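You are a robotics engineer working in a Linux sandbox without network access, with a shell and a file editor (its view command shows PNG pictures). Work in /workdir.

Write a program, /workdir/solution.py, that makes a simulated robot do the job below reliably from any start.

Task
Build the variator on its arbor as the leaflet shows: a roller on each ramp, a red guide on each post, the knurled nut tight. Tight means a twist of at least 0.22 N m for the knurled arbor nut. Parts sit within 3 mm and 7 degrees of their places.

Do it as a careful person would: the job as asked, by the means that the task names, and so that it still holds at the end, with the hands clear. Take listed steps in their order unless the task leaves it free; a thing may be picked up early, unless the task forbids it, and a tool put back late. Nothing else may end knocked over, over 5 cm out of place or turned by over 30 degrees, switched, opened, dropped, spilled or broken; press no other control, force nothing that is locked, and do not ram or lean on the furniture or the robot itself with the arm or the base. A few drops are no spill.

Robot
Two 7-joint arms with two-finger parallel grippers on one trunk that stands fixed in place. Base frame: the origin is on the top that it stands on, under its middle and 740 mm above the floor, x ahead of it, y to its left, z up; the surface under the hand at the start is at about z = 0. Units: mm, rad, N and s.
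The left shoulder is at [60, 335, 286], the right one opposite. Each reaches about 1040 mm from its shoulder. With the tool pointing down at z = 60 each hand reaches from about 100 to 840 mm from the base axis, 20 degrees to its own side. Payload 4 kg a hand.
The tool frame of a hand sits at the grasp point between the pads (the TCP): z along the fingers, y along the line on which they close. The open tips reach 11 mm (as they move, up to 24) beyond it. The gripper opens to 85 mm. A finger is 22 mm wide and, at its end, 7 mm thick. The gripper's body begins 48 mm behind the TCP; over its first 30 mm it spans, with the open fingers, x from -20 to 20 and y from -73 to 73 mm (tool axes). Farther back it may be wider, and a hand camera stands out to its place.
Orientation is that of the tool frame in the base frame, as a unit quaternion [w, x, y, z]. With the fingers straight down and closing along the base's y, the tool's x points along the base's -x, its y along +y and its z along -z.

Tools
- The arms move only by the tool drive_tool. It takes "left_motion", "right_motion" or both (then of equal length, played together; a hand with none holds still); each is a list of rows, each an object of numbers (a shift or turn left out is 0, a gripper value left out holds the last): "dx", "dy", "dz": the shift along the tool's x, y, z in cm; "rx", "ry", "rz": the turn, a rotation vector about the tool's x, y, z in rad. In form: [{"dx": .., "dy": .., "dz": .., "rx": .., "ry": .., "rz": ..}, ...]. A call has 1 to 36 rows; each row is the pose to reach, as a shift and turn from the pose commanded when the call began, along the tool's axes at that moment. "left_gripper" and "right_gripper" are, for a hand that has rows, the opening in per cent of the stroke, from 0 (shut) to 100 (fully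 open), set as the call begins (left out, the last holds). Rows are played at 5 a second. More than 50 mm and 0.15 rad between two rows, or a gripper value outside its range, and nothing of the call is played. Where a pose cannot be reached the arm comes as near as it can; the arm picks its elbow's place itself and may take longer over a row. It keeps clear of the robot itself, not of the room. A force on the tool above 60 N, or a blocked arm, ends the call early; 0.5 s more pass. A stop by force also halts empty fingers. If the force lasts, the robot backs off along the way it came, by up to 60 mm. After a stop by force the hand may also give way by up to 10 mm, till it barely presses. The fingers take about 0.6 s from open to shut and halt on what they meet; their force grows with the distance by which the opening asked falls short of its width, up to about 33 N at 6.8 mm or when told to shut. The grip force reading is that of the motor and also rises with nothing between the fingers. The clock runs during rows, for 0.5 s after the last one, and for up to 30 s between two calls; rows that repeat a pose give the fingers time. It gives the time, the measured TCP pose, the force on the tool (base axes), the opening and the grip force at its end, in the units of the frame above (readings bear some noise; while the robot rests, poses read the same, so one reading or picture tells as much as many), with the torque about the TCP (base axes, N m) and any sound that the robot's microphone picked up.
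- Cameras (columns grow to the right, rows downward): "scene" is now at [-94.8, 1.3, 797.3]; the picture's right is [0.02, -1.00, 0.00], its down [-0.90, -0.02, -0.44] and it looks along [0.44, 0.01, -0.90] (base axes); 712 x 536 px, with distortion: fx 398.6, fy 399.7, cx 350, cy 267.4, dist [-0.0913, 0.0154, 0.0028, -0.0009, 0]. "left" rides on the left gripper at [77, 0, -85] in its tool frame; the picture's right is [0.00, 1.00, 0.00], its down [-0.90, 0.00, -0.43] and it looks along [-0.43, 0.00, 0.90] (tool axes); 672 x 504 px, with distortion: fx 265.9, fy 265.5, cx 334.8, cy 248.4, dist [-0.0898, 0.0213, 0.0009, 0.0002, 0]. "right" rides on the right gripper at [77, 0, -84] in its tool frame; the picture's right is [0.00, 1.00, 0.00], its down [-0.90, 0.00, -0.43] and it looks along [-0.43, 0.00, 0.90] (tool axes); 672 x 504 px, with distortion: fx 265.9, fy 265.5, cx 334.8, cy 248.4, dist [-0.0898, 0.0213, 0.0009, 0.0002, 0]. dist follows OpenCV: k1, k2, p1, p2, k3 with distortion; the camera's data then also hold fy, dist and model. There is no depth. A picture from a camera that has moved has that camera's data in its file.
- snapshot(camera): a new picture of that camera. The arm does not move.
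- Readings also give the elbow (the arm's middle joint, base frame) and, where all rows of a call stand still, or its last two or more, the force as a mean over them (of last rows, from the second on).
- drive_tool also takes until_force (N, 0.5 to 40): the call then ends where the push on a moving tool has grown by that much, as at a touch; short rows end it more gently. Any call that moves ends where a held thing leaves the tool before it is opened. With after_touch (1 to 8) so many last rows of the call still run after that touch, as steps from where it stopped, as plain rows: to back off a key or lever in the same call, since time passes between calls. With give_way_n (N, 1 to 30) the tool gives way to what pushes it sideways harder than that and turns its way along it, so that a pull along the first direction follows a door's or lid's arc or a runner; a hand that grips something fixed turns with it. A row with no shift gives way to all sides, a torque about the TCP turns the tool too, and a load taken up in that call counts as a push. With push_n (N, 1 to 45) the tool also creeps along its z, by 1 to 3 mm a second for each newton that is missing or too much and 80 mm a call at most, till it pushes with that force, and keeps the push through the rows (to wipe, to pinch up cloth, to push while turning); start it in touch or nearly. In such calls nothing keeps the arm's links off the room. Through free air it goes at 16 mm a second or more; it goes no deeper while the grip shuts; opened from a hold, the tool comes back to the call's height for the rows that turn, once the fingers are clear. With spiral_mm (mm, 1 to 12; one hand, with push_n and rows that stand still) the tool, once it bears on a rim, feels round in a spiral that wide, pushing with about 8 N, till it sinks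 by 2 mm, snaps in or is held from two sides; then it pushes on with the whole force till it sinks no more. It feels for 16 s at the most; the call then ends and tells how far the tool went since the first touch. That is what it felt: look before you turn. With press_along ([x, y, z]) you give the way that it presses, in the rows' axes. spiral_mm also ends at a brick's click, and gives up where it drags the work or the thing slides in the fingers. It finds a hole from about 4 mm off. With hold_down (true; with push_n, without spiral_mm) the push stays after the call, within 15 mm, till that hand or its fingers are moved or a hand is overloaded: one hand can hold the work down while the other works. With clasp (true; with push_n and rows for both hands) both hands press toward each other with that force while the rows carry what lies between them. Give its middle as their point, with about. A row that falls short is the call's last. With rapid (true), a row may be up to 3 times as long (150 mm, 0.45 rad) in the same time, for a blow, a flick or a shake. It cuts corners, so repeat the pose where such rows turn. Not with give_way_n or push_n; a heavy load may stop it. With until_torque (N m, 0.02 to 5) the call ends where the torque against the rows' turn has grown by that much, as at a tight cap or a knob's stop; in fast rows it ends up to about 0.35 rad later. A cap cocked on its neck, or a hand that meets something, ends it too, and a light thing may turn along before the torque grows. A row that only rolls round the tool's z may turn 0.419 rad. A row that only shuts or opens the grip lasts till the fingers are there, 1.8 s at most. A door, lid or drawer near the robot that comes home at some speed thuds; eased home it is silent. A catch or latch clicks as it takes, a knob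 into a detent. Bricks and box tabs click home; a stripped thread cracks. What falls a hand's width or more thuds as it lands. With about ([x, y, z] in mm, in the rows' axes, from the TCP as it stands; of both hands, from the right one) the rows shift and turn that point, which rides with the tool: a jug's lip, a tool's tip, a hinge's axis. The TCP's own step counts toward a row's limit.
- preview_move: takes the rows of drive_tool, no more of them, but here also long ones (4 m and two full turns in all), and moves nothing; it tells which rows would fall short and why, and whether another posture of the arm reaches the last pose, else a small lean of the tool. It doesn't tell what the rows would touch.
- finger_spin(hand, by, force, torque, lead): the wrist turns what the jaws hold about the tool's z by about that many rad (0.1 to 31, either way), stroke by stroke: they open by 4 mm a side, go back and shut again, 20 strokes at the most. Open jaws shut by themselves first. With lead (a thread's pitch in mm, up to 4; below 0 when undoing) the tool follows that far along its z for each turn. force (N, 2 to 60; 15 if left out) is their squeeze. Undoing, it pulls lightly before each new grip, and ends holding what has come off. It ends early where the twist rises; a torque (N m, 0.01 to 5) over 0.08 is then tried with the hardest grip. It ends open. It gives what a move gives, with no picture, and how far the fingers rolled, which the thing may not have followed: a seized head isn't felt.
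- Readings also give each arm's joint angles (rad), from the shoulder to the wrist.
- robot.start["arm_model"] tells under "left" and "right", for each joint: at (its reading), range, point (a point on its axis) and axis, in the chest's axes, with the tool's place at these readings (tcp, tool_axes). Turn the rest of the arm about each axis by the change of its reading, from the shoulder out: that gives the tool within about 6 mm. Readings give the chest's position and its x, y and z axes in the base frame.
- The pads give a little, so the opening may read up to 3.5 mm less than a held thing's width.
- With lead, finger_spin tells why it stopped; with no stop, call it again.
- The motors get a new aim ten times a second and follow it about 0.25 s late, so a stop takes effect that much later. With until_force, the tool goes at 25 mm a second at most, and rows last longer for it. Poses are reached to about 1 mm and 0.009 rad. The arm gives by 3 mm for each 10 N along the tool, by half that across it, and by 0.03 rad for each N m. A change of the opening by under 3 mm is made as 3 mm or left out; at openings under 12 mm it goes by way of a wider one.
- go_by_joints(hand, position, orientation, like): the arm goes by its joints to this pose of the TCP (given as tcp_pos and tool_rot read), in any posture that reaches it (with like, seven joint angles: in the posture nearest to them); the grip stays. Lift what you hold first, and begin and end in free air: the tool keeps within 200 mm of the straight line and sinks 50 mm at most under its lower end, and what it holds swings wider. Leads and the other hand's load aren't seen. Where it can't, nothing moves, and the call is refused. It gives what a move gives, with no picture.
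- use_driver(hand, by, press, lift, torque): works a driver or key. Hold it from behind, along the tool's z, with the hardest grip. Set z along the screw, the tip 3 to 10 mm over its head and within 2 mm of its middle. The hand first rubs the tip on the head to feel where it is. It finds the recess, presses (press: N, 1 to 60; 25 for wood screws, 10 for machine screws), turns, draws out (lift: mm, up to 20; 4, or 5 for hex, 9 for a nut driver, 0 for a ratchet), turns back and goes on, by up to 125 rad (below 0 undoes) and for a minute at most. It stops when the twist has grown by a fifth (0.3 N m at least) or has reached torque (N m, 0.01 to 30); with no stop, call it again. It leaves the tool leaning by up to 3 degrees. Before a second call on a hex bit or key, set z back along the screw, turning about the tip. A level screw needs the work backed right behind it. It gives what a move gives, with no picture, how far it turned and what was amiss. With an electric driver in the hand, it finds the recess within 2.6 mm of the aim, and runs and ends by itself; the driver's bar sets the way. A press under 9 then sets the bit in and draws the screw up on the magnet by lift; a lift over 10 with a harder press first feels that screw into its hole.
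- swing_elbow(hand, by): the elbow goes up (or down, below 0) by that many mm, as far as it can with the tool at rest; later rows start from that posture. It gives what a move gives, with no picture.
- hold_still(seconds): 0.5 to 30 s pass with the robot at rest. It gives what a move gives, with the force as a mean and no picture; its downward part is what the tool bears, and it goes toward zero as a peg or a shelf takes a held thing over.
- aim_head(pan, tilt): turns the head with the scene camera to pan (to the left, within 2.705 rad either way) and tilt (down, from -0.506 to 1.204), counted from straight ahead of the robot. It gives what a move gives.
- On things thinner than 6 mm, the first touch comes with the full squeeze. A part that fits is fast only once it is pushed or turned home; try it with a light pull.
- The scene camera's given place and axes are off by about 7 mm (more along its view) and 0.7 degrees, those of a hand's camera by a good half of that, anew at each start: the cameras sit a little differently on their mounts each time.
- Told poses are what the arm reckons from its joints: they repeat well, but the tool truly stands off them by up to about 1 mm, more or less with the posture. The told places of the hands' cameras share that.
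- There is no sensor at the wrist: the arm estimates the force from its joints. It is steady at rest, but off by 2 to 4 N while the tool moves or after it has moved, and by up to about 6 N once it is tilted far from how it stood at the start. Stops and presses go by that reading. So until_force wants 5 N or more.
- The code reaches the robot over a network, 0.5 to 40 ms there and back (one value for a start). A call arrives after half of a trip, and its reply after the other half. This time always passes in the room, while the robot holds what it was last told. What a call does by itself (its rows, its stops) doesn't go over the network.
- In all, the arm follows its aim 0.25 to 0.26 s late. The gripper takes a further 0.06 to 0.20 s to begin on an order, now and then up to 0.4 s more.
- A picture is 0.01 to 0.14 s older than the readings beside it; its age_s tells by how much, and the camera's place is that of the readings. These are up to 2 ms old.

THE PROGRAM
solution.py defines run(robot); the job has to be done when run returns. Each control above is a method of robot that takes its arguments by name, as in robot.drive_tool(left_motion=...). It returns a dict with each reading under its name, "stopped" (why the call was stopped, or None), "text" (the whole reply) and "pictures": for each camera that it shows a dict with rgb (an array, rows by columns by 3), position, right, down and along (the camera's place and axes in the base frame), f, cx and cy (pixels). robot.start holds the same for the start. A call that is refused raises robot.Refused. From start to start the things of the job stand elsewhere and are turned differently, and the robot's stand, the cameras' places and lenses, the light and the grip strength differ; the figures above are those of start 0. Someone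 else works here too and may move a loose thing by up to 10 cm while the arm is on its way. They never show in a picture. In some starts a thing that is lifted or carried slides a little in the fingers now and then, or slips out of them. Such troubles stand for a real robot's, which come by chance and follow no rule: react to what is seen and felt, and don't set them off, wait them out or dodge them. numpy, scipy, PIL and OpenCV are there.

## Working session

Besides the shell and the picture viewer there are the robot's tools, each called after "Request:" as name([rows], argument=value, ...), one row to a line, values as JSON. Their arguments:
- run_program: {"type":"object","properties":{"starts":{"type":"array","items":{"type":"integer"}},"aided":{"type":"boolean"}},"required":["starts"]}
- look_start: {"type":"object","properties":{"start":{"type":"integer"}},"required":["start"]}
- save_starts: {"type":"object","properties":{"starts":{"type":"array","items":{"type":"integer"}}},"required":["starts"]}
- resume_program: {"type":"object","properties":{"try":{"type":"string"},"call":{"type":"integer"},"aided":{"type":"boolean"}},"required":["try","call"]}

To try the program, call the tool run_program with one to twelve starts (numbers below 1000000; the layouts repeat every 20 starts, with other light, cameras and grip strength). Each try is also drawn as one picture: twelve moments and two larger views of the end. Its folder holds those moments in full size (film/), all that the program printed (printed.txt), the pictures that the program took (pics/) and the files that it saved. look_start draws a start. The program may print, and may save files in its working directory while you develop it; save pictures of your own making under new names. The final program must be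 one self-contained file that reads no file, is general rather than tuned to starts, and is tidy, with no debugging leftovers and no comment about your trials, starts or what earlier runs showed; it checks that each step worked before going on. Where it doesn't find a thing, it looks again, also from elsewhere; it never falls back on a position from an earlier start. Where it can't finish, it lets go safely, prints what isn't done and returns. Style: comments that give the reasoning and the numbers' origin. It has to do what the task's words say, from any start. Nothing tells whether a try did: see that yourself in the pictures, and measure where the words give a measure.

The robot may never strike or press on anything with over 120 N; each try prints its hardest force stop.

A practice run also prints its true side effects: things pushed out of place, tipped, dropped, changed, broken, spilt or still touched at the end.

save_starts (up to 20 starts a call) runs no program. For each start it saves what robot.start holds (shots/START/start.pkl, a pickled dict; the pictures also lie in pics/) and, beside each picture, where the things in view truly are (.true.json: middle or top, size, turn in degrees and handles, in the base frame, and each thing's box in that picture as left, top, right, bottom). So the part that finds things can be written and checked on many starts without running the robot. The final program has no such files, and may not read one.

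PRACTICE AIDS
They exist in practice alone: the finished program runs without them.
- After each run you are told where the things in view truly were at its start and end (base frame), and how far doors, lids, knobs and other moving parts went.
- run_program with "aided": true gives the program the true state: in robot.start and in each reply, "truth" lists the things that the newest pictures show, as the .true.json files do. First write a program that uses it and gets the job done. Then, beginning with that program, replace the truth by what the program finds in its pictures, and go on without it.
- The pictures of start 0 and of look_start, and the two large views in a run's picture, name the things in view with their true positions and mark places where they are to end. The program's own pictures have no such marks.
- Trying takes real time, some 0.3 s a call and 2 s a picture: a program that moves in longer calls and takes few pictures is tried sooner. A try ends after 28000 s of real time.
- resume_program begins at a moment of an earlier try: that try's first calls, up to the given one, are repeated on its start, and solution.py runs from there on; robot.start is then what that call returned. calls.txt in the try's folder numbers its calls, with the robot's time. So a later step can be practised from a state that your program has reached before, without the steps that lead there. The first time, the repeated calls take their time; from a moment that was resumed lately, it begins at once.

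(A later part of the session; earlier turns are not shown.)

View /workdir/pics/a.png

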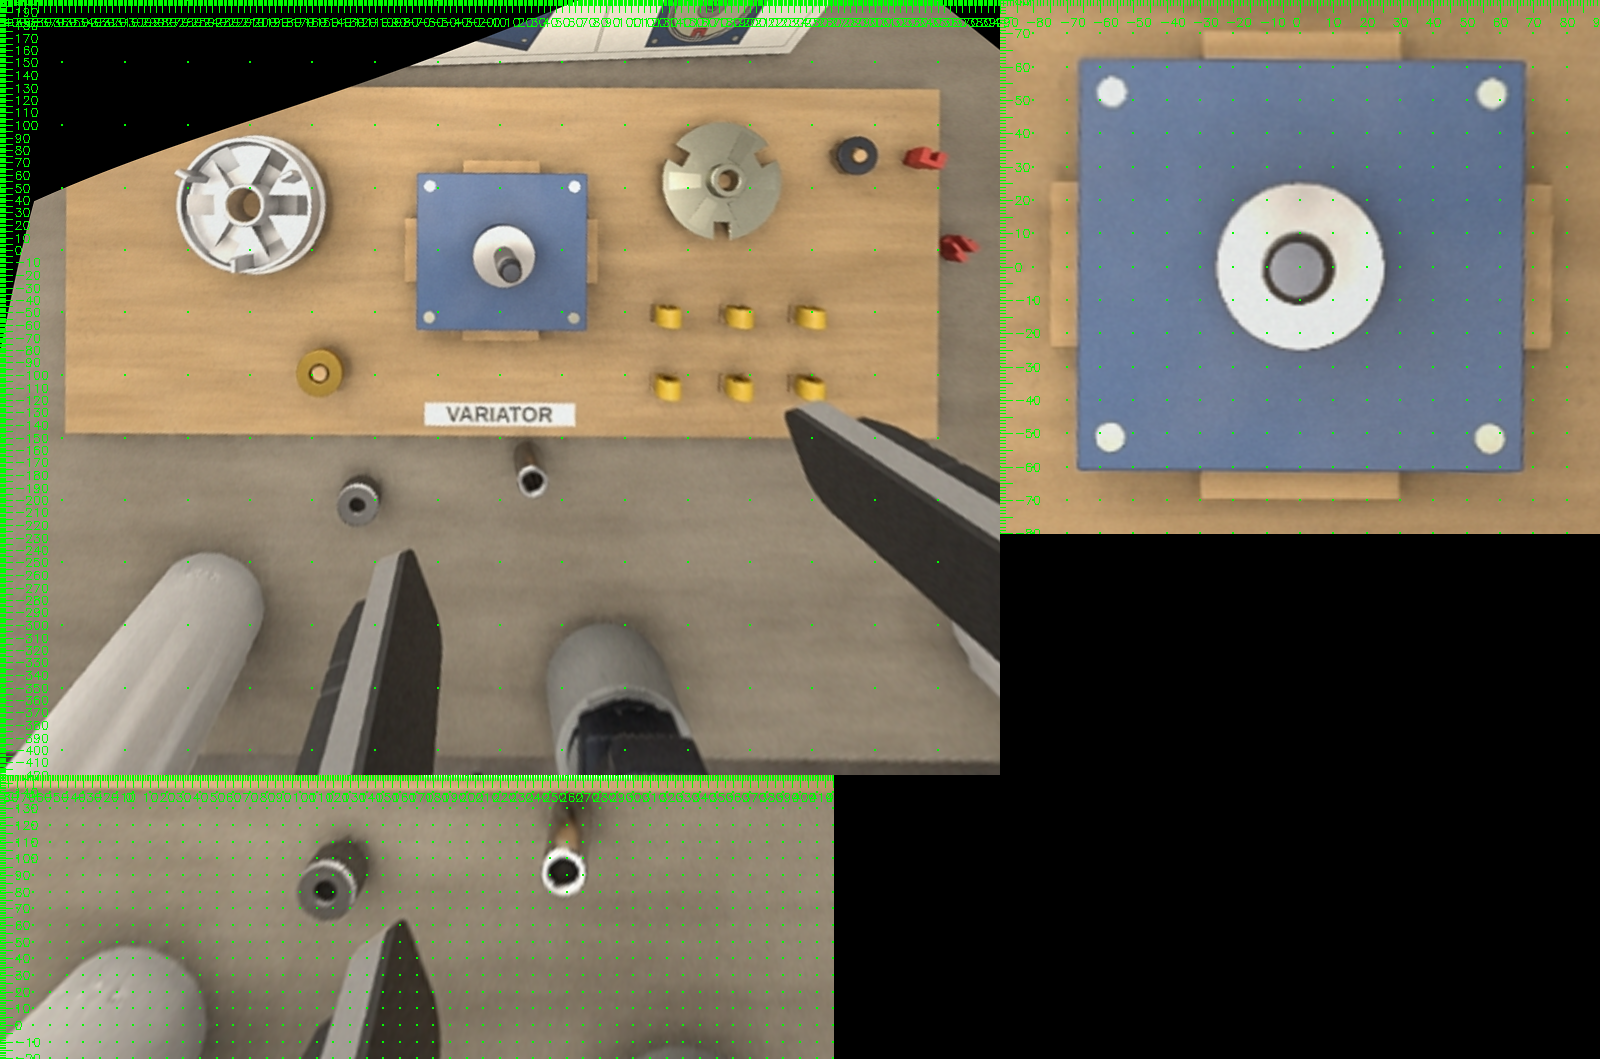

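```bash
cd /workdir && ls -la . src dev runs && cat src/10_geometry.py
```

```text
.:
total 64
drwxr-xr-x  8 agent agent  4096 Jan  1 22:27 .
drwxr-xr-x 22 root  root   4096 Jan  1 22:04 ..
drwxr-xr-x  2 agent agent  4096 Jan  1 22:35 dev
drwxr-xr-x  2 agent agent  4096 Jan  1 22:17 pics
drwxr-xr-x  8 agent agent  4096 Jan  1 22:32 runs
drwxr-xr-x 22 agent agent  4096 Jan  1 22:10 shots
-rw-r--r--  1 agent agent  2308 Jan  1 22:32 solution.py
drwxr-xr-x  2 agent agent  4096 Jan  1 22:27 src
drwxr-xr-x  3 agent agent  4096 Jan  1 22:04 start0
-rw-r--r--  1 agent agent 26563 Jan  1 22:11 truths.txt

dev:
total 52
drwxr-xr-x 2 agent agent 4096 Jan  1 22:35 .
drwxr-xr-x 8 agent agent 4096 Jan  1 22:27 ..
-rw-r--r-- 1 agent agent 3104 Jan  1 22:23 ba.py
-rw-r--r-- 1 agent agent 1376 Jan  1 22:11 base.py
-rw-r--r-- 1 agent agent 1333 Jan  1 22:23 cal004.pkl
-rw-r--r-- 1 agent agent 2559 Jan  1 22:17 cam.py
-rw-r--r-- 1 agent agent 1532 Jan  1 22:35 col.py
-rw-r--r-- 1 agent agent 3210 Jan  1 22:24 dims.py
-rw-r--r-- 1 agent agent 4074 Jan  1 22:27 dims2.py
-rw-r--r-- 1 agent agent 1053 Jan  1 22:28 fing.py
-rw-r--r-- 1 agent agent  512 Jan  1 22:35 fix.py
-rw-r--r-- 1 agent agent 1066 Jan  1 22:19 kin.py
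-rw-r--r-- 1 agent agent  627 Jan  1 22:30 swiv.py

runs:
total 32
drwxr-xr-x 8 agent agent 4096 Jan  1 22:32 .
drwxr-xr-x 8 agent agent 4096 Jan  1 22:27 ..
drwxr-xr-x 4 agent agent 4096 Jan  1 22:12 002_start0
drwxr-xr-x 4 agent agent 4096 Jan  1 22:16 003_start0
drwxr-xr-x 4 agent agent 4096 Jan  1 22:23 004_start0
drwxr-xr-x 4 agent agent 4096 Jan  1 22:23 004_start1
drwxr-xr-x 4 agent agent 4096 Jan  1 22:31 005_start9
drwxr-xr-x 4 agent agent 4096 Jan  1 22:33 006_start9

src:
total 24
drwxr-xr-x 2 agent agent 4096 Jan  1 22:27 .
drwxr-xr-x 8 agent agent 4096 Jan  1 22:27 ..
-rw-r--r-- 1 agent agent 5941 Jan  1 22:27 10_geometry.py
-rw-r--r-- 1 agent agent 8190 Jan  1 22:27 30_vision.py
import cv2
import numpy as np
from scipy.ndimage import maximum_filter
from scipy.spatial.transform import Rotation

PI = np.pi
UP = np.array([0.0, 0.0, 1.0])


# ---------------------------------------------------------------- poses
# A pose is a 4 x 4 matrix; lengths are in mm and angles in rad.

def pose(position=(0, 0, 0), turn=(0, 0, 0)):
    """Pose from a position and a rotation vector or rotation matrix."""
    T = np.eye(4)
    turn = np.asarray(turn, float)
    T[:3, :3] = cv2.Rodrigues(turn)[0] if turn.ndim == 1 else turn
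    T[:3, 3] = position
    return T


def shift(x=0.0, y=0.0, z=0.0):
    return pose((x, y, z))


def spin(x=0.0, y=0.0, z=0.0):
    return pose(turn=(x, y, z))


def apply(T, points):
    return np.asarray(points, float) @ T[:3, :3].T + T[:3, 3]


def inverse(T):
    return pose(-T[:3, :3].T @ T[:3, 3], T[:3, :3].T)


def rotvec(R):
    return Rotation.from_matrix(R[:3, :3]).as_rotvec()


def unit(v):
    v = np.asarray(v, float)
    return v / np.maximum(np.linalg.norm(v, axis=-1, keepdims=True), 1e-9)


def wrap(angle, period=2 * PI):
    return (angle + period / 2) % period - period / 2


def heading(v):
    return np.arctan2(v[1], v[0])


def slant(axis):
    """Angle between a unit vector and the vertical."""
    return np.arccos(np.clip(axis[2], -1, 1))


def apart(A, B):
    """Level distance between two poses."""
    return np.linalg.norm(A[:2, 3] - B[:2, 3])


def grid(*axes):
    return np.stack(np.meshgrid(*axes, indexing="ij"), -1).reshape(-1, len(axes))


def steps(reach, step):
    """Values from -reach to reach that include 0."""
    n = int(round(reach / step))
    return np.arange(-n, n + 1) * step


# ---------------------------------------------------------------- shapes

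class Shape:
    """A thing's model: solids that hide what is behind them, and edges that show in pictures."""

    def __init__(self, spacing=1.5):
        self.spacing = spacing              # between the samples along an edge
        self.points = np.zeros((0, 3))      # samples of the sharp edges
        self.tangents = np.zeros((0, 3))
        self.walls = []                     # round walls: their outline depends on the view
        self.tubes = []
        self.boxes = []

    def _edge(self, points, tangents):
        self.points = np.vstack([self.points, points])
        self.tangents = np.vstack([self.tangents, np.broadcast_to(tangents, points.shape)])
        return self

    def line(self, a, b, frame=np.eye(4)):
        a, b = apply(frame, a), apply(frame, b)
        n = max(1, int(np.linalg.norm(b - a) / self.spacing))
        return self._edge(a + np.outer((np.arange(n) + 1) / (n + 1), b - a), unit(b - a))

    def outline(self, corners, frame=np.eye(4), closed=True):
        for a, b in zip(corners, corners[1:] + corners[:1] * closed):
            self.line(a, b, frame)
        return self

    def circle(self, radius, z, start=0.0, end=2 * PI, frame=np.eye(4)):
        n = max(8, int((end - start) * radius / self.spacing))
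        a = start + (end - start) * (np.arange(n) + 0.5) / n
        points = np.c_[radius * np.cos(a), radius * np.sin(a), np.full(n, z)]
        tangents = np.c_[-np.sin(a), np.cos(a), np.zeros(n)]
        return self._edge(apply(frame, points), tangents @ frame[:3, :3].T)

    def wall(self, radius, low, high):
        self.walls.append((radius, np.arange(low + self.spacing / 2, high, self.spacing)))
        return self

    def tube(self, inner, outer, low, high):
        self.tubes.append((inner, outer, low, high))
        return self

    def box(self, low, high, frame=np.eye(4)):
        self.boxes.append((np.array(low, float), np.array(high, float), inverse(frame)))
        return self

    def edges(self, eye):
        """Edge samples and their directions for a camera at eye (own axes)."""
        points, tangents = [self.points], [self.tangents]
        for radius, z in self.walls:
            out = np.hypot(eye[0], eye[1])
            if out > 1.5 * radius:
                for a in heading(eye) + np.array([-1, 1]) * np.arccos(radius / out):
                    points.append(grid([radius * np.cos(a)], [radius * np.sin(a)], z))
                    tangents.append(np.tile(UP, (len(z), 1)))
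        return np.vstack(points), np.vstack(tangents)

    def hides(self, points, eye, grow):
        """Which points lie behind the solids, grown by grow, for a camera at eye (own axes)."""
        hidden = np.zeros(len(points), bool)
        for low, high, into in self.boxes:
            p = apply(into, points)
            ray = apply(into, eye) - p + 1e-9
            a, b = (low - grow - p) / ray, (high + grow - p) / ray
            hidden |= np.maximum(np.minimum(a, b).max(1), 0) < np.minimum(np.maximum(a, b).min(1), 1)
        ray = eye - points + 1e-9
        nearest = -(points[:, :2] * ray[:, :2]).sum(1) / (ray[:, :2] ** 2).sum(1)
        for inner, outer, low, high in self.tubes:
            a, b = (low - grow - points[:, 2]) / ray[:, 2], (high + grow - points[:, 2]) / ray[:, 2]
            a, b = np.clip(np.minimum(a, b), 0, 1), np.clip(np.maximum(a, b), 0, 1)
            at_a, at_b, least = (np.hypot(*(points[:, :2] + t[:, None] * ray[:, :2]).T)
                                 for t in (a, b, np.clip(nearest, a, b)))
            hidden |= (b > a) & (least < outer + grow) & (np.maximum(at_a, at_b) > inner - grow)
        return hidden

    def bulk(self, step):
        """Points all through the solids, for tests of clearance."""
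        def span(a, b):
            return np.linspace(a, b, max(2, int(np.ceil((b - a) / step)) + 1))
        cloud = [apply(inverse(into), grid(*map(span, low, high))) for low, high, into in self.boxes]
        for inner, outer, low, high in self.tubes:
            r, a, z = grid(span(inner, outer), span(0, 2 * PI * outer) / outer, span(low, high)).T
            cloud.append(np.c_[r * np.cos(a), r * np.sin(a), z])
        return np.vstack(cloud)
```

```bash
cd /workdir && cat src/30_vision.py && cat dev/base.py dev/cam.py dev/kin.py
```

```text
# ---------------------------------------------------------------- pictures

class View:
    """One picture, with the camera's pose and what of the hand stands in its way."""

    def __init__(self, picture, fix=np.eye(4), hand=()):
        u, _, v = np.linalg.svd(np.array([picture[k] for k in ("right", "down", "along")], float).T)
        self.told = pose(picture["position"], u @ v)
        self.pose = self.told @ fix
        self.focal = np.array([picture["f"], picture.get("fy", picture["f"])])
        self.middle = np.array([picture["cx"], picture["cy"]])
        self.lens = picture.get("dist", np.zeros(5))
        self.rgb = np.asarray(picture["rgb"], np.uint8)
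        self.hand = list(hand)
        # The grain: what is left of the brightness after taking off its local mean.
        grey = self.rgb.mean(2, dtype=np.float32)
        self.grain = 1.5 * float(np.median(np.abs(grey - cv2.blur(grey, (3, 3))))) + 0.3
        self._cache = {}

    @property
    def eye(self):
        return self.pose[:3, 3]

    def project(self, points):
        """Pixels of points; those that are far out of view go to (-99, -99)."""
        c = (points - self.eye) @ self.pose[:3, :3]
        depth = np.maximum(c[..., 2], 1e-3)
        x, y = c[..., 0] / depth, c[..., 1] / depth
        k1, k2, p1, p2, k3 = self.lens
        r2 = np.minimum(x * x + y * y, 4.0)
        scale = 1 + r2 * (k1 + r2 * (k2 + r2 * k3))
        flat = np.stack([x * scale + 2 * p1 * x * y + p2 * (r2 + 2 * x * x),
                         y * scale + 2 * p2 * x * y + p1 * (r2 + 2 * y * y)], -1)
        return np.where((r2 < 4.0)[..., None], flat * self.focal + self.middle, -99.0)

    def within(self, pixels, border=4):
        return ((pixels > border) & (pixels < np.array(self.rgb.shape[1::-1]) - 1 - border)).all(-1)

    def sees(self, points, others=()):
        """Which points are in the picture and behind neither the hand nor the (shape, pose) others."""
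        seen = self.within(self.project(points))
        for things, grow in ((self.hand, 0.6), (others, -0.3)):
            for shape, T in things:
                back = inverse(T)
                seen &= ~shape.hides(apply(back, points), apply(back, self.eye), grow)
        return seen

    def layer(self, name, *args):
        """A derived picture, made once."""
        if (name, args) not in self._cache:
            self._cache[name, args] = getattr(self, "_" + name)(*args)
        return self._cache[name, args]

    def _smooth(self):
        return cv2.GaussianBlur(self.rgb.astype(np.float32), (0, 0), 0.6)

    def _field(self, blur):
        """Each pixel's edge direction as a vector of twice its angle, of length up to 1.

        Metal shows brighter or darker than its ground from view to view, so only an edge's
        direction is used, not its sign; changes as weak as the grain fade out."""
        smooth = self.layer("smooth")
        gx, gy = cv2.Scharr(smooth, -1, 1, 0) / 32, cv2.Scharr(smooth, -1, 0, 1) / 32
        field = np.dstack([(gx * gx - gy * gy).sum(2), (2 * gx * gy).sum(2)])
        field /= ((gx * gx + gy * gy).sum(2) + (5 + 1.5 * self.grain) ** 2)[..., None]
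        return cv2.GaussianBlur(field, (0, 0), blur) if blur else field


def sample(image, pixels, how=cv2.INTER_LINEAR):
    """Values of a picture at an (n, m, 2) array of pixels."""
    return cv2.remap(image, pixels.astype(np.float32), None, how)


def visible_edges(shape, T, view, others=()):
    """The shape's edge samples that the view shows: points, their pixels, and the normals there."""
    eye = apply(inverse(T), view.eye)
    own, tangents = shape.edges(eye)
    free = ~shape.hides(own, eye, -0.25)
    points, tangents = apply(T, own[free]), tangents[free] @ T[:3, :3].T
    # An edge that points nearly at the camera has no usable direction in the picture.
    keep = view.sees(points, others) & (np.abs((unit(points - view.eye) * tangents).sum(1)) < 0.94)
    points, tangents = points[keep], tangents[keep]
    pixels = view.project(points)
    return points, pixels, unit(view.project(points + 0.1 * tangents) - pixels)[:, ::-1] * [1, -1]


def agreement(view, pixels, normals, blur):
    """How well the picture's edges at (n, m, 2) pixels run across the m normals: -1 to 1."""
    doubled = np.c_[normals[:, 0] ** 2 - normals[:, 1] ** 2, 2 * normals[:, 0] * normals[:, 1]]
    return (sample(view.layer("field", blur), pixels) * doubled).sum(-1)


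def match(shape, T, views, others=()):
    """Share of the shape's edges that the views show in their places, and their number."""
    found = [np.zeros(0)]
    for view in views:
        _, pixels, normals = visible_edges(shape, T, view, others)
        if len(pixels):
            found.append(agreement(view, pixels[None], normals, 0)[0])
    found = np.concatenate(found)
    return found.sum() / (len(found) + 5), len(found)


def search(shape, poses, offsets, views, blur, others=()):
    """For each pose its best shift among the offsets: a list of (score, pose), best first."""
    results = []
    for T in poses:
        total, count = np.zeros(len(offsets)), 10
        for view in views:
            points, pixels, normals = visible_edges(shape, T, view, others)
            if len(points) < 4:
                continue
            middle = points.mean(0)
            moves = view.project(middle + offsets) - view.project(middle)
            total += agreement(view, pixels + moves[:, None], normals, blur).sum(1)
            count += len(points)
        best = total.argmax()
        results.append((total[best] / count, shift(*offsets[best]) @ T))
    return sorted(results, key=lambda r: -r[0])


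def edge_offsets(view, pixels, normals, reach):
    """From each pixel along its normal: the way to the likeliest edge, and its weight (0 to 1)."""
    along = steps(reach + 1.5, 0.5)
    line = sample(view.layer("smooth"), pixels[:, None] + along[:, None] * normals[:, None],
                  cv2.INTER_CUBIC)
    slope = np.linalg.norm(line[:, 2:] - line[:, :-2], axis=2)
    before, at, after = slope[:, :-2], slope[:, 1:-1], slope[:, 2:]
    along = along[2:-2]
    merit = np.sqrt(at) * np.exp(-(along / reach) ** 2) * ((at >= before) & (at > after))
    pick = np.arange(len(pixels)), merit.argmax(1)
    before, at, after = before[pick], at[pick], after[pick]
    fine = 0.25 * (after - before) / np.maximum(2 * at - before - after, 1e-6)
    weight = (merit[pick] > 0) * at ** 2 / (at ** 2 + (8 + 3 * view.grain) ** 2)
    return along[pick[1]] + np.clip(fine, -0.25, 0.25), weight


def edge_equations(shape, T, view, reach, others=()):
    """Linear equations for a small motion of the shape (shift, turn about its origin; base axes).

    Gives rows, the offsets in pixels that they should make, and weights in which stray edges
    count little."""
    points, pixels, normals = visible_edges(shape, T, view, others)
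    if not len(points):
        return np.zeros((0, 6)), np.zeros(0), np.zeros(0)
    offsets, weights = edge_offsets(view, pixels, normals, reach)
    pull = np.stack([((view.project(points + 0.1 * e) - pixels) * normals).sum(1) * 10
                     for e in np.eye(3)], 1)
    rows = np.hstack([pull, np.cross(points - T[:3, 3], pull)])
    return rows, offsets, weights / (1 + (offsets / (0.45 * reach)) ** 2)


def fit(shape, T, views, slack, reach=3.0, others=(), axes=np.eye(3)):
    """Draw the shape onto the pictures' edges, starting up to reach pixels off.

    slack: how far it is expected to be off, as three shifts and three turns along axes."""
    basis = np.kron(np.eye(2), axes) * np.asarray(slack, float)
    moved = np.zeros(6)
    for now in np.r_[np.geomspace(reach, 1.5, 4), 1.5, 1.5]:
        rows, offsets, weights = map(np.concatenate, zip(
            *(edge_equations(shape, T, view, now, others) for view in views)))
        rows = rows @ basis
        # Neighbouring samples err together, so each counts as a measure good to one pixel.
        step = np.linalg.solve(rows.T * weights @ rows + np.eye(6), rows.T @ (weights * offsets) - moved)
        moved += step
        step = basis @ step
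        T = pose(T[:3, 3] + step[:3], pose(turn=step[3:])[:3, :3] @ T[:3, :3])
    return T
import numpy as np, cv2, json, pickle
from scipy.spatial.transform import Rotation as Rot
DOWN = np.array([[-1.,0,0],[0,1,0],[0,0,-1]])
def Rz(a): return Rot.from_rotvec([0,0,a]).as_matrix()
def Ry(a): return Rot.from_rotvec([0,a,0]).as_matrix()
def Rx(a): return Rot.from_rotvec([a,0,0]).as_matrix()
def q2R(q): return Rot.from_quat([q[1],q[2],q[3],q[0]]).as_matrix()
class Bot:
    def __init__(s, robot):
        s.r=robot; s.last=robot.start; s.n=0
    def pose(s,h): return np.array(s.last[h+'_tcp_pos'],float), q2R(s.last[h+'_tool_rot'])
    def move(s,h,p,R=None,grip=None,step=45,**kw):
        p0,R0=s.pose(h); p=np.array(p,float)
        if R is None: R=R0
        d=R0.T@(p-p0); rv=Rot.from_matrix(R0.T@R).as_rotvec()
        n=int(max(1,np.ceil(np.linalg.norm(d)/step),np.ceil(np.linalg.norm(rv)/0.14)))
        rows=[dict(zip(('dx','dy','dz','rx','ry','rz'),[float(v) for v in np.r_[d/10,rv]*(i+1)/n])) for i in range(n)]
        a={h+'_motion':rows}
        if grip is not None: a[h+'_gripper']=grip
        s.last=s.r.drive_tool(**a,**kw)
        if s.last['stopped']: print('STOP',s.last['stopped'])
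        return s.last
    def snap(s,c,name):
        r=s.r.snapshot(camera=c)
        pic=r['pictures'][c]
        pickle.dump({'pic':pic,'truth':r.get('truth'),'last':{k:v for k,v in s.last.items() if k!='pictures'}},open(name+'.pkl','wb'))
        return r
import numpy as np, cv2, pickle, json
def load(f): return pickle.load(open(f,'rb'))
def loadpic(png):
    p=json.load(open(png[:-4]+'.json'))
    for k in ('position','right','down','along','dist'): p[k]=np.array(p[k],float)
    p['rgb']=cv2.imread(png)[:,:,::-1].copy()
    return p
def K(p): return np.array([[p['f'],0,p['cx']],[0,p['fy'],p['cy']],[0,0,1]])
def proj(p,X):
    X=np.asarray(X,float); A=np.array([p['right'],p['down'],p['along']])
    c=(X-p['position'])@A.T
    x,y=c[...,0]/c[...,2],c[...,1]/c[...,2]
    k1,k2,p1,p2,k3=p['dist']; r2=x*x+y*y; d=1+k1*r2+k2*r2*r2+k3*r2**3
    return np.stack([p['f']*(x*d+2*p1*x*y+p2*(r2+2*x*x))+p['cx'],p['fy']*(y*d+p1*(r2+2*y*y)+2*p2*x*y)+p['cy']],-1)
def ray(p,uv):
    uv=np.asarray(uv,float).reshape(-1,1,2)
    n=cv2.undistortPointsIter(uv,K(p),np.array(p['dist'],float),None,None,(3,50,1e-9))[:,0]
    A=np.array([p['right'],p['down'],p['along']])
    d=np.c_[n,np.ones(len(n))]@A
    return d/np.linalg.norm(d,axis=1)[:,None]
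def onz(p,uv,z):
    d=ray(p,uv); return p['position']+d*((z-p['position'][2])/d[:,2])[:,None]
def tri(pairs):
    A=np.zeros((3,3));b=np.zeros(3)
    for p,uv in pairs:
        d=ray(p,uv)[0];M=np.eye(3)-np.outer(d,d);A+=M;b+=M@p['position']
    return np.linalg.solve(A,b)
def ortho(p,c,z,half,res=0.2):
    """top view: image up = +x, image right = -y"""
    n=int(2*half/res); g=(np.arange(n)-(n-1)/2)*res
    X=np.stack(np.broadcast_arrays(c[0]-g[:,None],c[1]-g[None,:],z+0*g[:,None]),-1)
    uv=proj(p,X).astype(np.float32)
    return cv2.remap(np.ascontiguousarray(p['rgb']),uv[...,0],uv[...,1],cv2.INTER_CUBIC)
def save(name,rgb): cv2.imwrite('/workdir/pics/'+name,np.ascontiguousarray(rgb[:,:,::-1]))
def tile(ims,nc):
    h=max(i.shape[0] for i in ims);w=max(i.shape[1] for i in ims)
    nr=(len(ims)+nc-1)//nc
    W=np.zeros((nr*h,nc*w,3),np.uint8)
    for k,i in enumerate(ims): W[k//nc*h:k//nc*h+i.shape[0],k%nc*w:k%nc*w+i.shape[1]]=i
    return W
def aim(p,X,half,n=480):
    """virtual pinhole view centred on X, world z up; half = half width in mm at X"""
    X=np.asarray(X,float); d=X-p['position']; L=np.linalg.norm(d); d/=L
    r=p['right']-d*(p['right']@d); r/=np.linalg.norm(r); r=-r
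    dn=np.cross(d,r)
    g=(np.arange(n)-(n-1)/2)*2*half/n
    P=X+g[None,:,None]*r+g[:,None,None]*dn
    uv=proj(p,P).astype(np.float32)
    im=cv2.remap(np.ascontiguousarray(p['rgb']),uv[...,0],uv[...,1],cv2.INTER_CUBIC)
    q=dict(position=p['position'],right=r,down=dn,along=d,f=L*n/2/half,fy=L*n/2/half,cx=(n-1)/2,cy=(n-1)/2,dist=np.zeros(5),rgb=im)
    return q
import numpy as np, pickle
from scipy.spatial.transform import Rotation as Rot
def fk(m,q):
    R=np.eye(3);t=np.zeros(3);pts=[];axs=[]
    for p,a,q0,qq in zip(m['point'],m['axis'],m['at'],q):
        p=np.array(p);a=np.array(a);a=a/np.linalg.norm(a)
        pts.append(R@p+t);axs.append(R@a)
        Q=Rot.from_rotvec(a*(qq-q0)).as_matrix()
        t=t+R@(p-Q@p);R=R@Q
    return R@np.array(m['tcp'])+t,R@np.array(m['tool_axes']).T,np.array(pts),np.array(axs)
if __name__=='__main__':
    np.set_printoptions(precision=3,suppress=True,linewidth=200)
    for s in (0,1,2):
        d=pickle.load(open(f'shots/{s}/start.pkl','rb'))
        for h in ('left','right'):
            t,R,p,a=fk(d['arm_model'][h],np.zeros(7))
            if s==0: print(h,t,R,p,a,sep='\n')
    for s in range(20):
        d=pickle.load(open(f'shots/{s}/start.pkl','rb'))
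        print(s,d['chest position'],d['arm_model']['left']['point'][0],d['left_tcp_pos'],d['left_tool_rot'],d['right_tcp_pos'],d['head pan, tilt'],[ (round(p['f']),p['rgb'].shape[:2]) for p in d['pictures'].values()])
```

```bash
cd /workdir && cat dev/dims2.py && cat dev/dims.py && cat solution.py
```

```text
import sys; sys.path.insert(0,'/workdir/dev')
import dims, cam
exec(open('/workdir/src/10_geometry.py').read()+open('/workdir/src/30_vision.py').read())
def fitdims(build,d0,groups,slack,n=8):
    """groups: list of (T, views)"""
    d=np.array(d0,float);Ts=[g[0] for g in groups]
    for it in range(n):
        Ts=[fit(build(*d),T,g[1],slack,3 if it==0 else 1.5) for T,g in zip(Ts,groups)]
        # coordinate search on the sharp edge score
        def sc(d):
            s=0;c=0
            for T,g in zip(Ts,groups):
                for v in g[1]:
                    p,px,nn=visible_edges(build(*d),T,v)
                    if not len(p): continue
                    o,w=edge_offsets(v,px,nn,2.0); s+=(w*np.exp(-(o/.7)**2)).sum();c+=len(o)
            return s/c
        for k in range(len(d)):
            c=[(sc(d+np.eye(len(d))[k]*e),e) for e in np.array([-2,-1,0,1,2])*(.25 if it<3 else .1)]
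            d[k]+=max(c)[1]
    return d,Ts,sc(d)
def overlay(shape,T,v,half,n=360,others=(),c=None):
    p=dict(position=v.eye,right=v.pose[:3,0],down=v.pose[:3,1],along=v.pose[:3,2],f=v.focal[0],fy=v.focal[1],cx=v.middle[0],cy=v.middle[1],dist=v.lens,rgb=v.rgb)
    q=cam.aim(p,T[:3,3] if c is None else c,half,n);im=q['rgb']
    for u in cam.proj(q,visible_edges(shape,T,v,others)[0]): cv2.circle(im,tuple(int(round(a*16)) for a in u),16,(0,255,0),-1,cv2.LINE_AA,4)
    return im
def guide(W,D,H,hh,fw,sw,sx):
    s=Shape(1.0);z0,z1=-H/2,H/2;zh=z1-hh
    s.outline([(-D,-W,z1),(D,-W,z1),(D,-sw,z1),(sx,-sw,z1),(sx,sw,z1),(D,sw,z1),(D,W,z1),(-D,W,z1)])
    s.box((-D,-W,zh),(sx,W,z1)).box((-D,-fw,z0),(sx,fw,z1))
    for g in (-1,1):
        s.outline([(-D,g*W,z1),(-D,g*W,zh),(D,g*W,zh),(D,g*W,z1)],closed=False)
        for x in (-D,D): s.outline([(x,g*W,zh),(x,g*fw,zh),(x,g*fw,z0+1)],closed=False)
        s.line((D,g*sw,z1),(D,g*sw,z0+1)).line((sx,g*sw,z1),(sx,g*sw,z0+1)).line((-D,g*(sw+fw)/2,z0),(D,g*(sw+fw)/2,z0))
        a,b=sorted((g*sw,g*W));s.box((-D,a,zh),(D,b,z1))
        a,b=sorted((g*sw,g*fw));s.box((-D,a,z0),(D,b,z1))
    s.line((-D,-sw,z0),(-D,sw,z0))
    return s
def pulley(rb,zt,ri,ro,rf,zf,p0,p1,pw,pz,w,za,zb):
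    s=Shape(1.5).circle(rb,zt).circle(ri,zt).circle(ro,zt).circle(rf,zf).tube(rb,15.5,0,zt).tube(ri,ro,zf,zt).tube(12,rf,zf-2,zf)
    for k in range(3):
        F=spin(z=PI+k*2*PI/3)
        s.outline([(p0,-pw,pz),(p1,-pw,pz),(p1,pw,pz),(p0,pw,pz)],F).box((p0,-pw,20),(p1,pw,pz),F)
        for g in (-1,1): s.line((p0,g*pw,pz),(p0,g*pw,25),F).line((p1,g*pw,pz),(p1,g*pw,zt),F)
    for k in range(6):
        F=spin(z=PI/2+k*PI/3)
        for g in (-1,1): s.line((17,g*w,za),(36,g*w,zb),F)
    return s
def plate(rb,rh,zh,R,zr,nw,nf,zn):
    s=Shape(1.5).circle(rb,zh).circle(rh,zh).tube(rb,rh,0,zh)
    a=np.arcsin(nw/R)
    for k in range(3):
        F=spin(z=PI+k*2*PI/3)
        s.circle(R,zr,a,2*PI/3-a,F).outline([(R-.5,-nw,zr),(nf,-nw,zn),(nf,nw,zn),(R-.5,nw,zr)],F,False)
    return s
if __name__=='__main__':
    V=lambda n,k:[View(dims.L(f'{n}{i}')) for i in range(k)]
    A=pose((433,-236,20.5),(0,0,np.radians(-19)));B=shift(363,-280,6)@spin(z=np.radians(42))@spin(y=-PI/2)@spin()
    vb=V('guideB',6);va=V('guideA',6);g0=(9,6,17,8,5.5,3,-2.5)
    B=search(guide(*g0),[shift(363,-280,6)@spin(z=a)@spin(y=-PI/2) for a in np.arange(0,6.28,.15)],grid(steps(1,.5),steps(1,.5),[0]),vb,.7)[0][1]
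    d,Ts,s=fitdims(guide,g0,[(A,va),(B,vb)],(1,1,1,.02,.02,.1));print('guide',d,s,Ts[0][:3,3],Ts[1][:3,3])
    ims=[overlay(guide(*d),Ts[0],va[i],14) for i in (0,2)]+[overlay(guide(*d),Ts[1],vb[i],14) for i in (0,5)]
    vp=V('pulley',7);d,Ts,s=fitdims(pulley,(12.4,28.4,46.8,49.5,53.6,10,37.5,47.5,2,41,7.6,19,19),[(shift(395.3,280,12),vp)],(1,1,0,0,0,.1));print('pulley',d,s,Ts[0][:3,3])
    ims2=[overlay(pulley(*d),Ts[0],vp[i],60,480,c=[395,280,35]) for i in (1,4)]
    vp=V('plate',6);d,Ts,s=fitdims(plate,(8,13,12,45.8,3.2,6.3,32,3.7),[(shift(415,-79.7,20),vp)],(1,1,0,0,0,.1));print('plate',d,s,Ts[0][:3,3])
    ims2+=[overlay(plate(*d),Ts[0],vp[1],55,480)]
    cam.save('a.png',np.vstack([np.hstack(ims),np.hstack(ims2)]))
import sys; sys.path.insert(0,'/workdir/dev')
from ba import *
cal=pickle.load(open('/workdir/dev/cal004.pkl','rb'))
def L(n):
    h='right' if n[:5] in('plate','rolle','washe','guide') else 'left'
    return corr(load(f'/workdir/runs/003_start0/{n}.pkl')['pic'],cal['runs/004_start0',h][0])
def plane(p,o,u,v,ur,vr,res=0.125,grid=5):
    """picture resampled on the plane o+a*u+b*v with a ruler; v up"""
    a=np.arange(ur[0],ur[1],res)+res/2;b=np.arange(vr[1],vr[0],-res)-res/2
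    X=np.array(o,float)+a[None,:,None]*np.array(u,float)+b[:,None,None]*np.array(v,float)
    uv=proj(p,X).astype(np.float32)
    im=cv2.remap(np.ascontiguousarray(p['rgb']),uv[...,0],uv[...,1],cv2.INTER_CUBIC)
    for g in range(int(np.ceil(ur[0])),int(ur[1])+1):
        x=int(round((g-ur[0])/res))
        cv2.line(im,(x,0),(x,12 if g%5==0 else 5),(0,255,0),1)
        if g%10==0: cv2.putText(im,str(g),(x-8,26),0,.4,(0,255,0),1)
    for g in range(int(np.ceil(vr[0])),int(vr[1])+1):
        y=int(round((vr[1]-g)/res))
        cv2.line(im,(0,y),(12 if g%5==0 else 5,y),(0,255,0),1)
        if g%10==0: cv2.putText(im,str(g),(14,y+4),0,.4,(0,255,0),1)
    for gx in range(int(np.ceil(ur[0]/grid))*grid,int(ur[1])+1,grid):
        for gy in range(int(np.ceil(vr[0]/grid))*grid,int(vr[1])+1,grid):
            x=int(round((gx-ur[0])/res));y=int(round((vr[1]-gy)/res))
            if x<im.shape[1] and y<im.shape[0]: im[max(y-1,0):y+1,max(x-1,0):x+1]=(0,255,0)
    return im
def circle_map(P,c,rs,zs,n=90):
    """edge strength of circles (r,z) about the vertical through c, mean over the views"""
    th=np.linspace(0,2*np.pi,n,endpoint=False);S=np.zeros((len(zs),len(rs)))
    for p in P:
        g=cv2.GaussianBlur(p['rgb'].astype(np.float32),(0,0),.5)
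        for i,z in enumerate(zs):
            X=np.stack(np.broadcast_arrays(c[0]+rs[:,None]*np.cos(th),c[1]+rs[:,None]*np.sin(th),z),-1)
            uv=proj(p,X);t=np.roll(uv,-1,1)-np.roll(uv,1,1);t/=np.linalg.norm(t,axis=-1,keepdims=True);nn=t[...,::-1]*[1,-1]
            f=lambda w:cv2.remap(g,w[...,0].astype(np.float32),w[...,1].astype(np.float32),cv2.INTER_CUBIC)
            d=np.linalg.norm(f(uv+nn*.5)-f(uv-nn*.5),axis=-1)
            S[i]+=np.sqrt(d).mean(1)/len(P)
    return S
def peaks(S,rs,zs,k=8):
    from scipy.ndimage import maximum_filter
    m=(S==maximum_filter(S,(9,5)));ii=np.argwhere(m);ii=sorted(ii,key=lambda a:-S[a[0],a[1]])[:k]
    return [(round(rs[j],1),round(zs[i],1),round(S[i,j],1)) for i,j in ii]
if __name__=='__main__':
    for n,idx,c,rr,zz in (('pulley',range(7),(395,280),(8,58),(10,56)),('spacer',range(3),(265,230),(4,22),(15,30)),('washer',range(6),(435,-185),(4,20),(15,30)),('plate',range(6),(415,-80),(4,50),(15,38)),('nut',range(3),(156,203),(4,20),(-3,20)),('boss',range(3),(188,66),(4,16),(20,40)),('arbor',range(4),(360,90),(3,26),(25,118))):
        P=[L(f'{n}{i}') for i in idx]; rs=np.arange(*rr,.2);zs=np.arange(*zz,.25)
        best=max(((circle_map(P,np.add(c,(dx,dy)),rs[::2],zs[::3],40).max(),dx,dy) for dx in np.arange(-.9,1,.3) for dy in np.arange(-.9,1,.3)))
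        S=circle_map(P,np.add(c,best[1:]),rs,zs)
        print(n,np.round(best,1),[tuple(map(float,a)) for a in peaks(S,rs,zs,10 if n=='pulley' else 6)])
import numpy as np, cv2, json, pickle
from scipy.spatial.transform import Rotation as Rot
DOWN = np.array([[-1.,0,0],[0,1,0],[0,0,-1]])
def Rz(a): return Rot.from_rotvec([0,0,a]).as_matrix()
def Ry(a): return Rot.from_rotvec([0,a,0]).as_matrix()
def Rx(a): return Rot.from_rotvec([a,0,0]).as_matrix()
def q2R(q): return Rot.from_quat([q[1],q[2],q[3],q[0]]).as_matrix()
class Bot:
    def __init__(s, robot):
        s.r=robot; s.last=robot.start; s.n=0
    def pose(s,h): return np.array(s.last[h+'_tcp_pos'],float), q2R(s.last[h+'_tool_rot'])
    def move(s,h,p,R=None,grip=None,step=45,**kw):
        p0,R0=s.pose(h); p=np.array(p,float)
        if R is None: R=R0
        d=R0.T@(p-p0); rv=Rot.from_matrix(R0.T@R).as_rotvec()
        n=int(max(1,np.ceil(np.linalg.norm(d)/step),np.ceil(np.linalg.norm(rv)/0.14)))
        rows=[dict(zip(('dx','dy','dz','rx','ry','rz'),[float(v) for v in np.r_[d/10,rv]*(i+1)/n])) for i in range(n)]
        a={h+'_motion':rows}
        if grip is not None: a[h+'_gripper']=grip
        s.last=s.r.drive_tool(**a,**kw)
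        if s.last['stopped']: print('STOP',s.last['stopped'])
        return s.last
    def snap(s,c,name):
        r=s.r.snapshot(camera=c)
        pic=r['pictures'][c]
        pickle.dump({'pic':pic,'truth':r.get('truth'),'last':{k:v for k,v in s.last.items() if k!='pictures'}},open(name+'.pkl','wb'))
        return r
def run(robot):
    log=open('log.txt','w')
    np.set_printoptions(precision=2,suppress=True,linewidth=220)
    b=Bot(robot)
    b.move('left',[300,520,300],Rz(1.5)@DOWN)
    h='right'
    b.move(h,[360,60,230],Rz(-2)@DOWN)
    p0=b.pose(h)[0]
    def go(rows,**kw):
        t=b.last['time_s']
        b.last=robot.drive_tool(right_motion=rows,**kw); return np.r_[b.pose(h)[0]-p0,b.last['time_s']-t,b.last['right_force'][2]]
    for name,rows,kw,dz in (('zero',[dict(dz=0)],{},0),('zero3',[dict(dz=0)]*3,{},0),('dz2',[dict(dz=.2)],{},2),('up2+hold',[dict(dz=-.2)]*4,{},-2),('dz2 force',[dict(dz=.2)],dict(until_force=8),2),('dz6 slow',[dict(dz=.1*(i+1)) for i in range(6)],{},6),('dx.2',[dict(dx=.02)],{},0),('grip',[dict(dz=0)],dict(right_gripper=50),0)):
        out=[]
        for k in range(12):
            p0=p0-[0,0,dz]; out.append(go(rows,**kw))
        print(name,file=log);print(np.array(out).T,file=log)
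    log.close()
```

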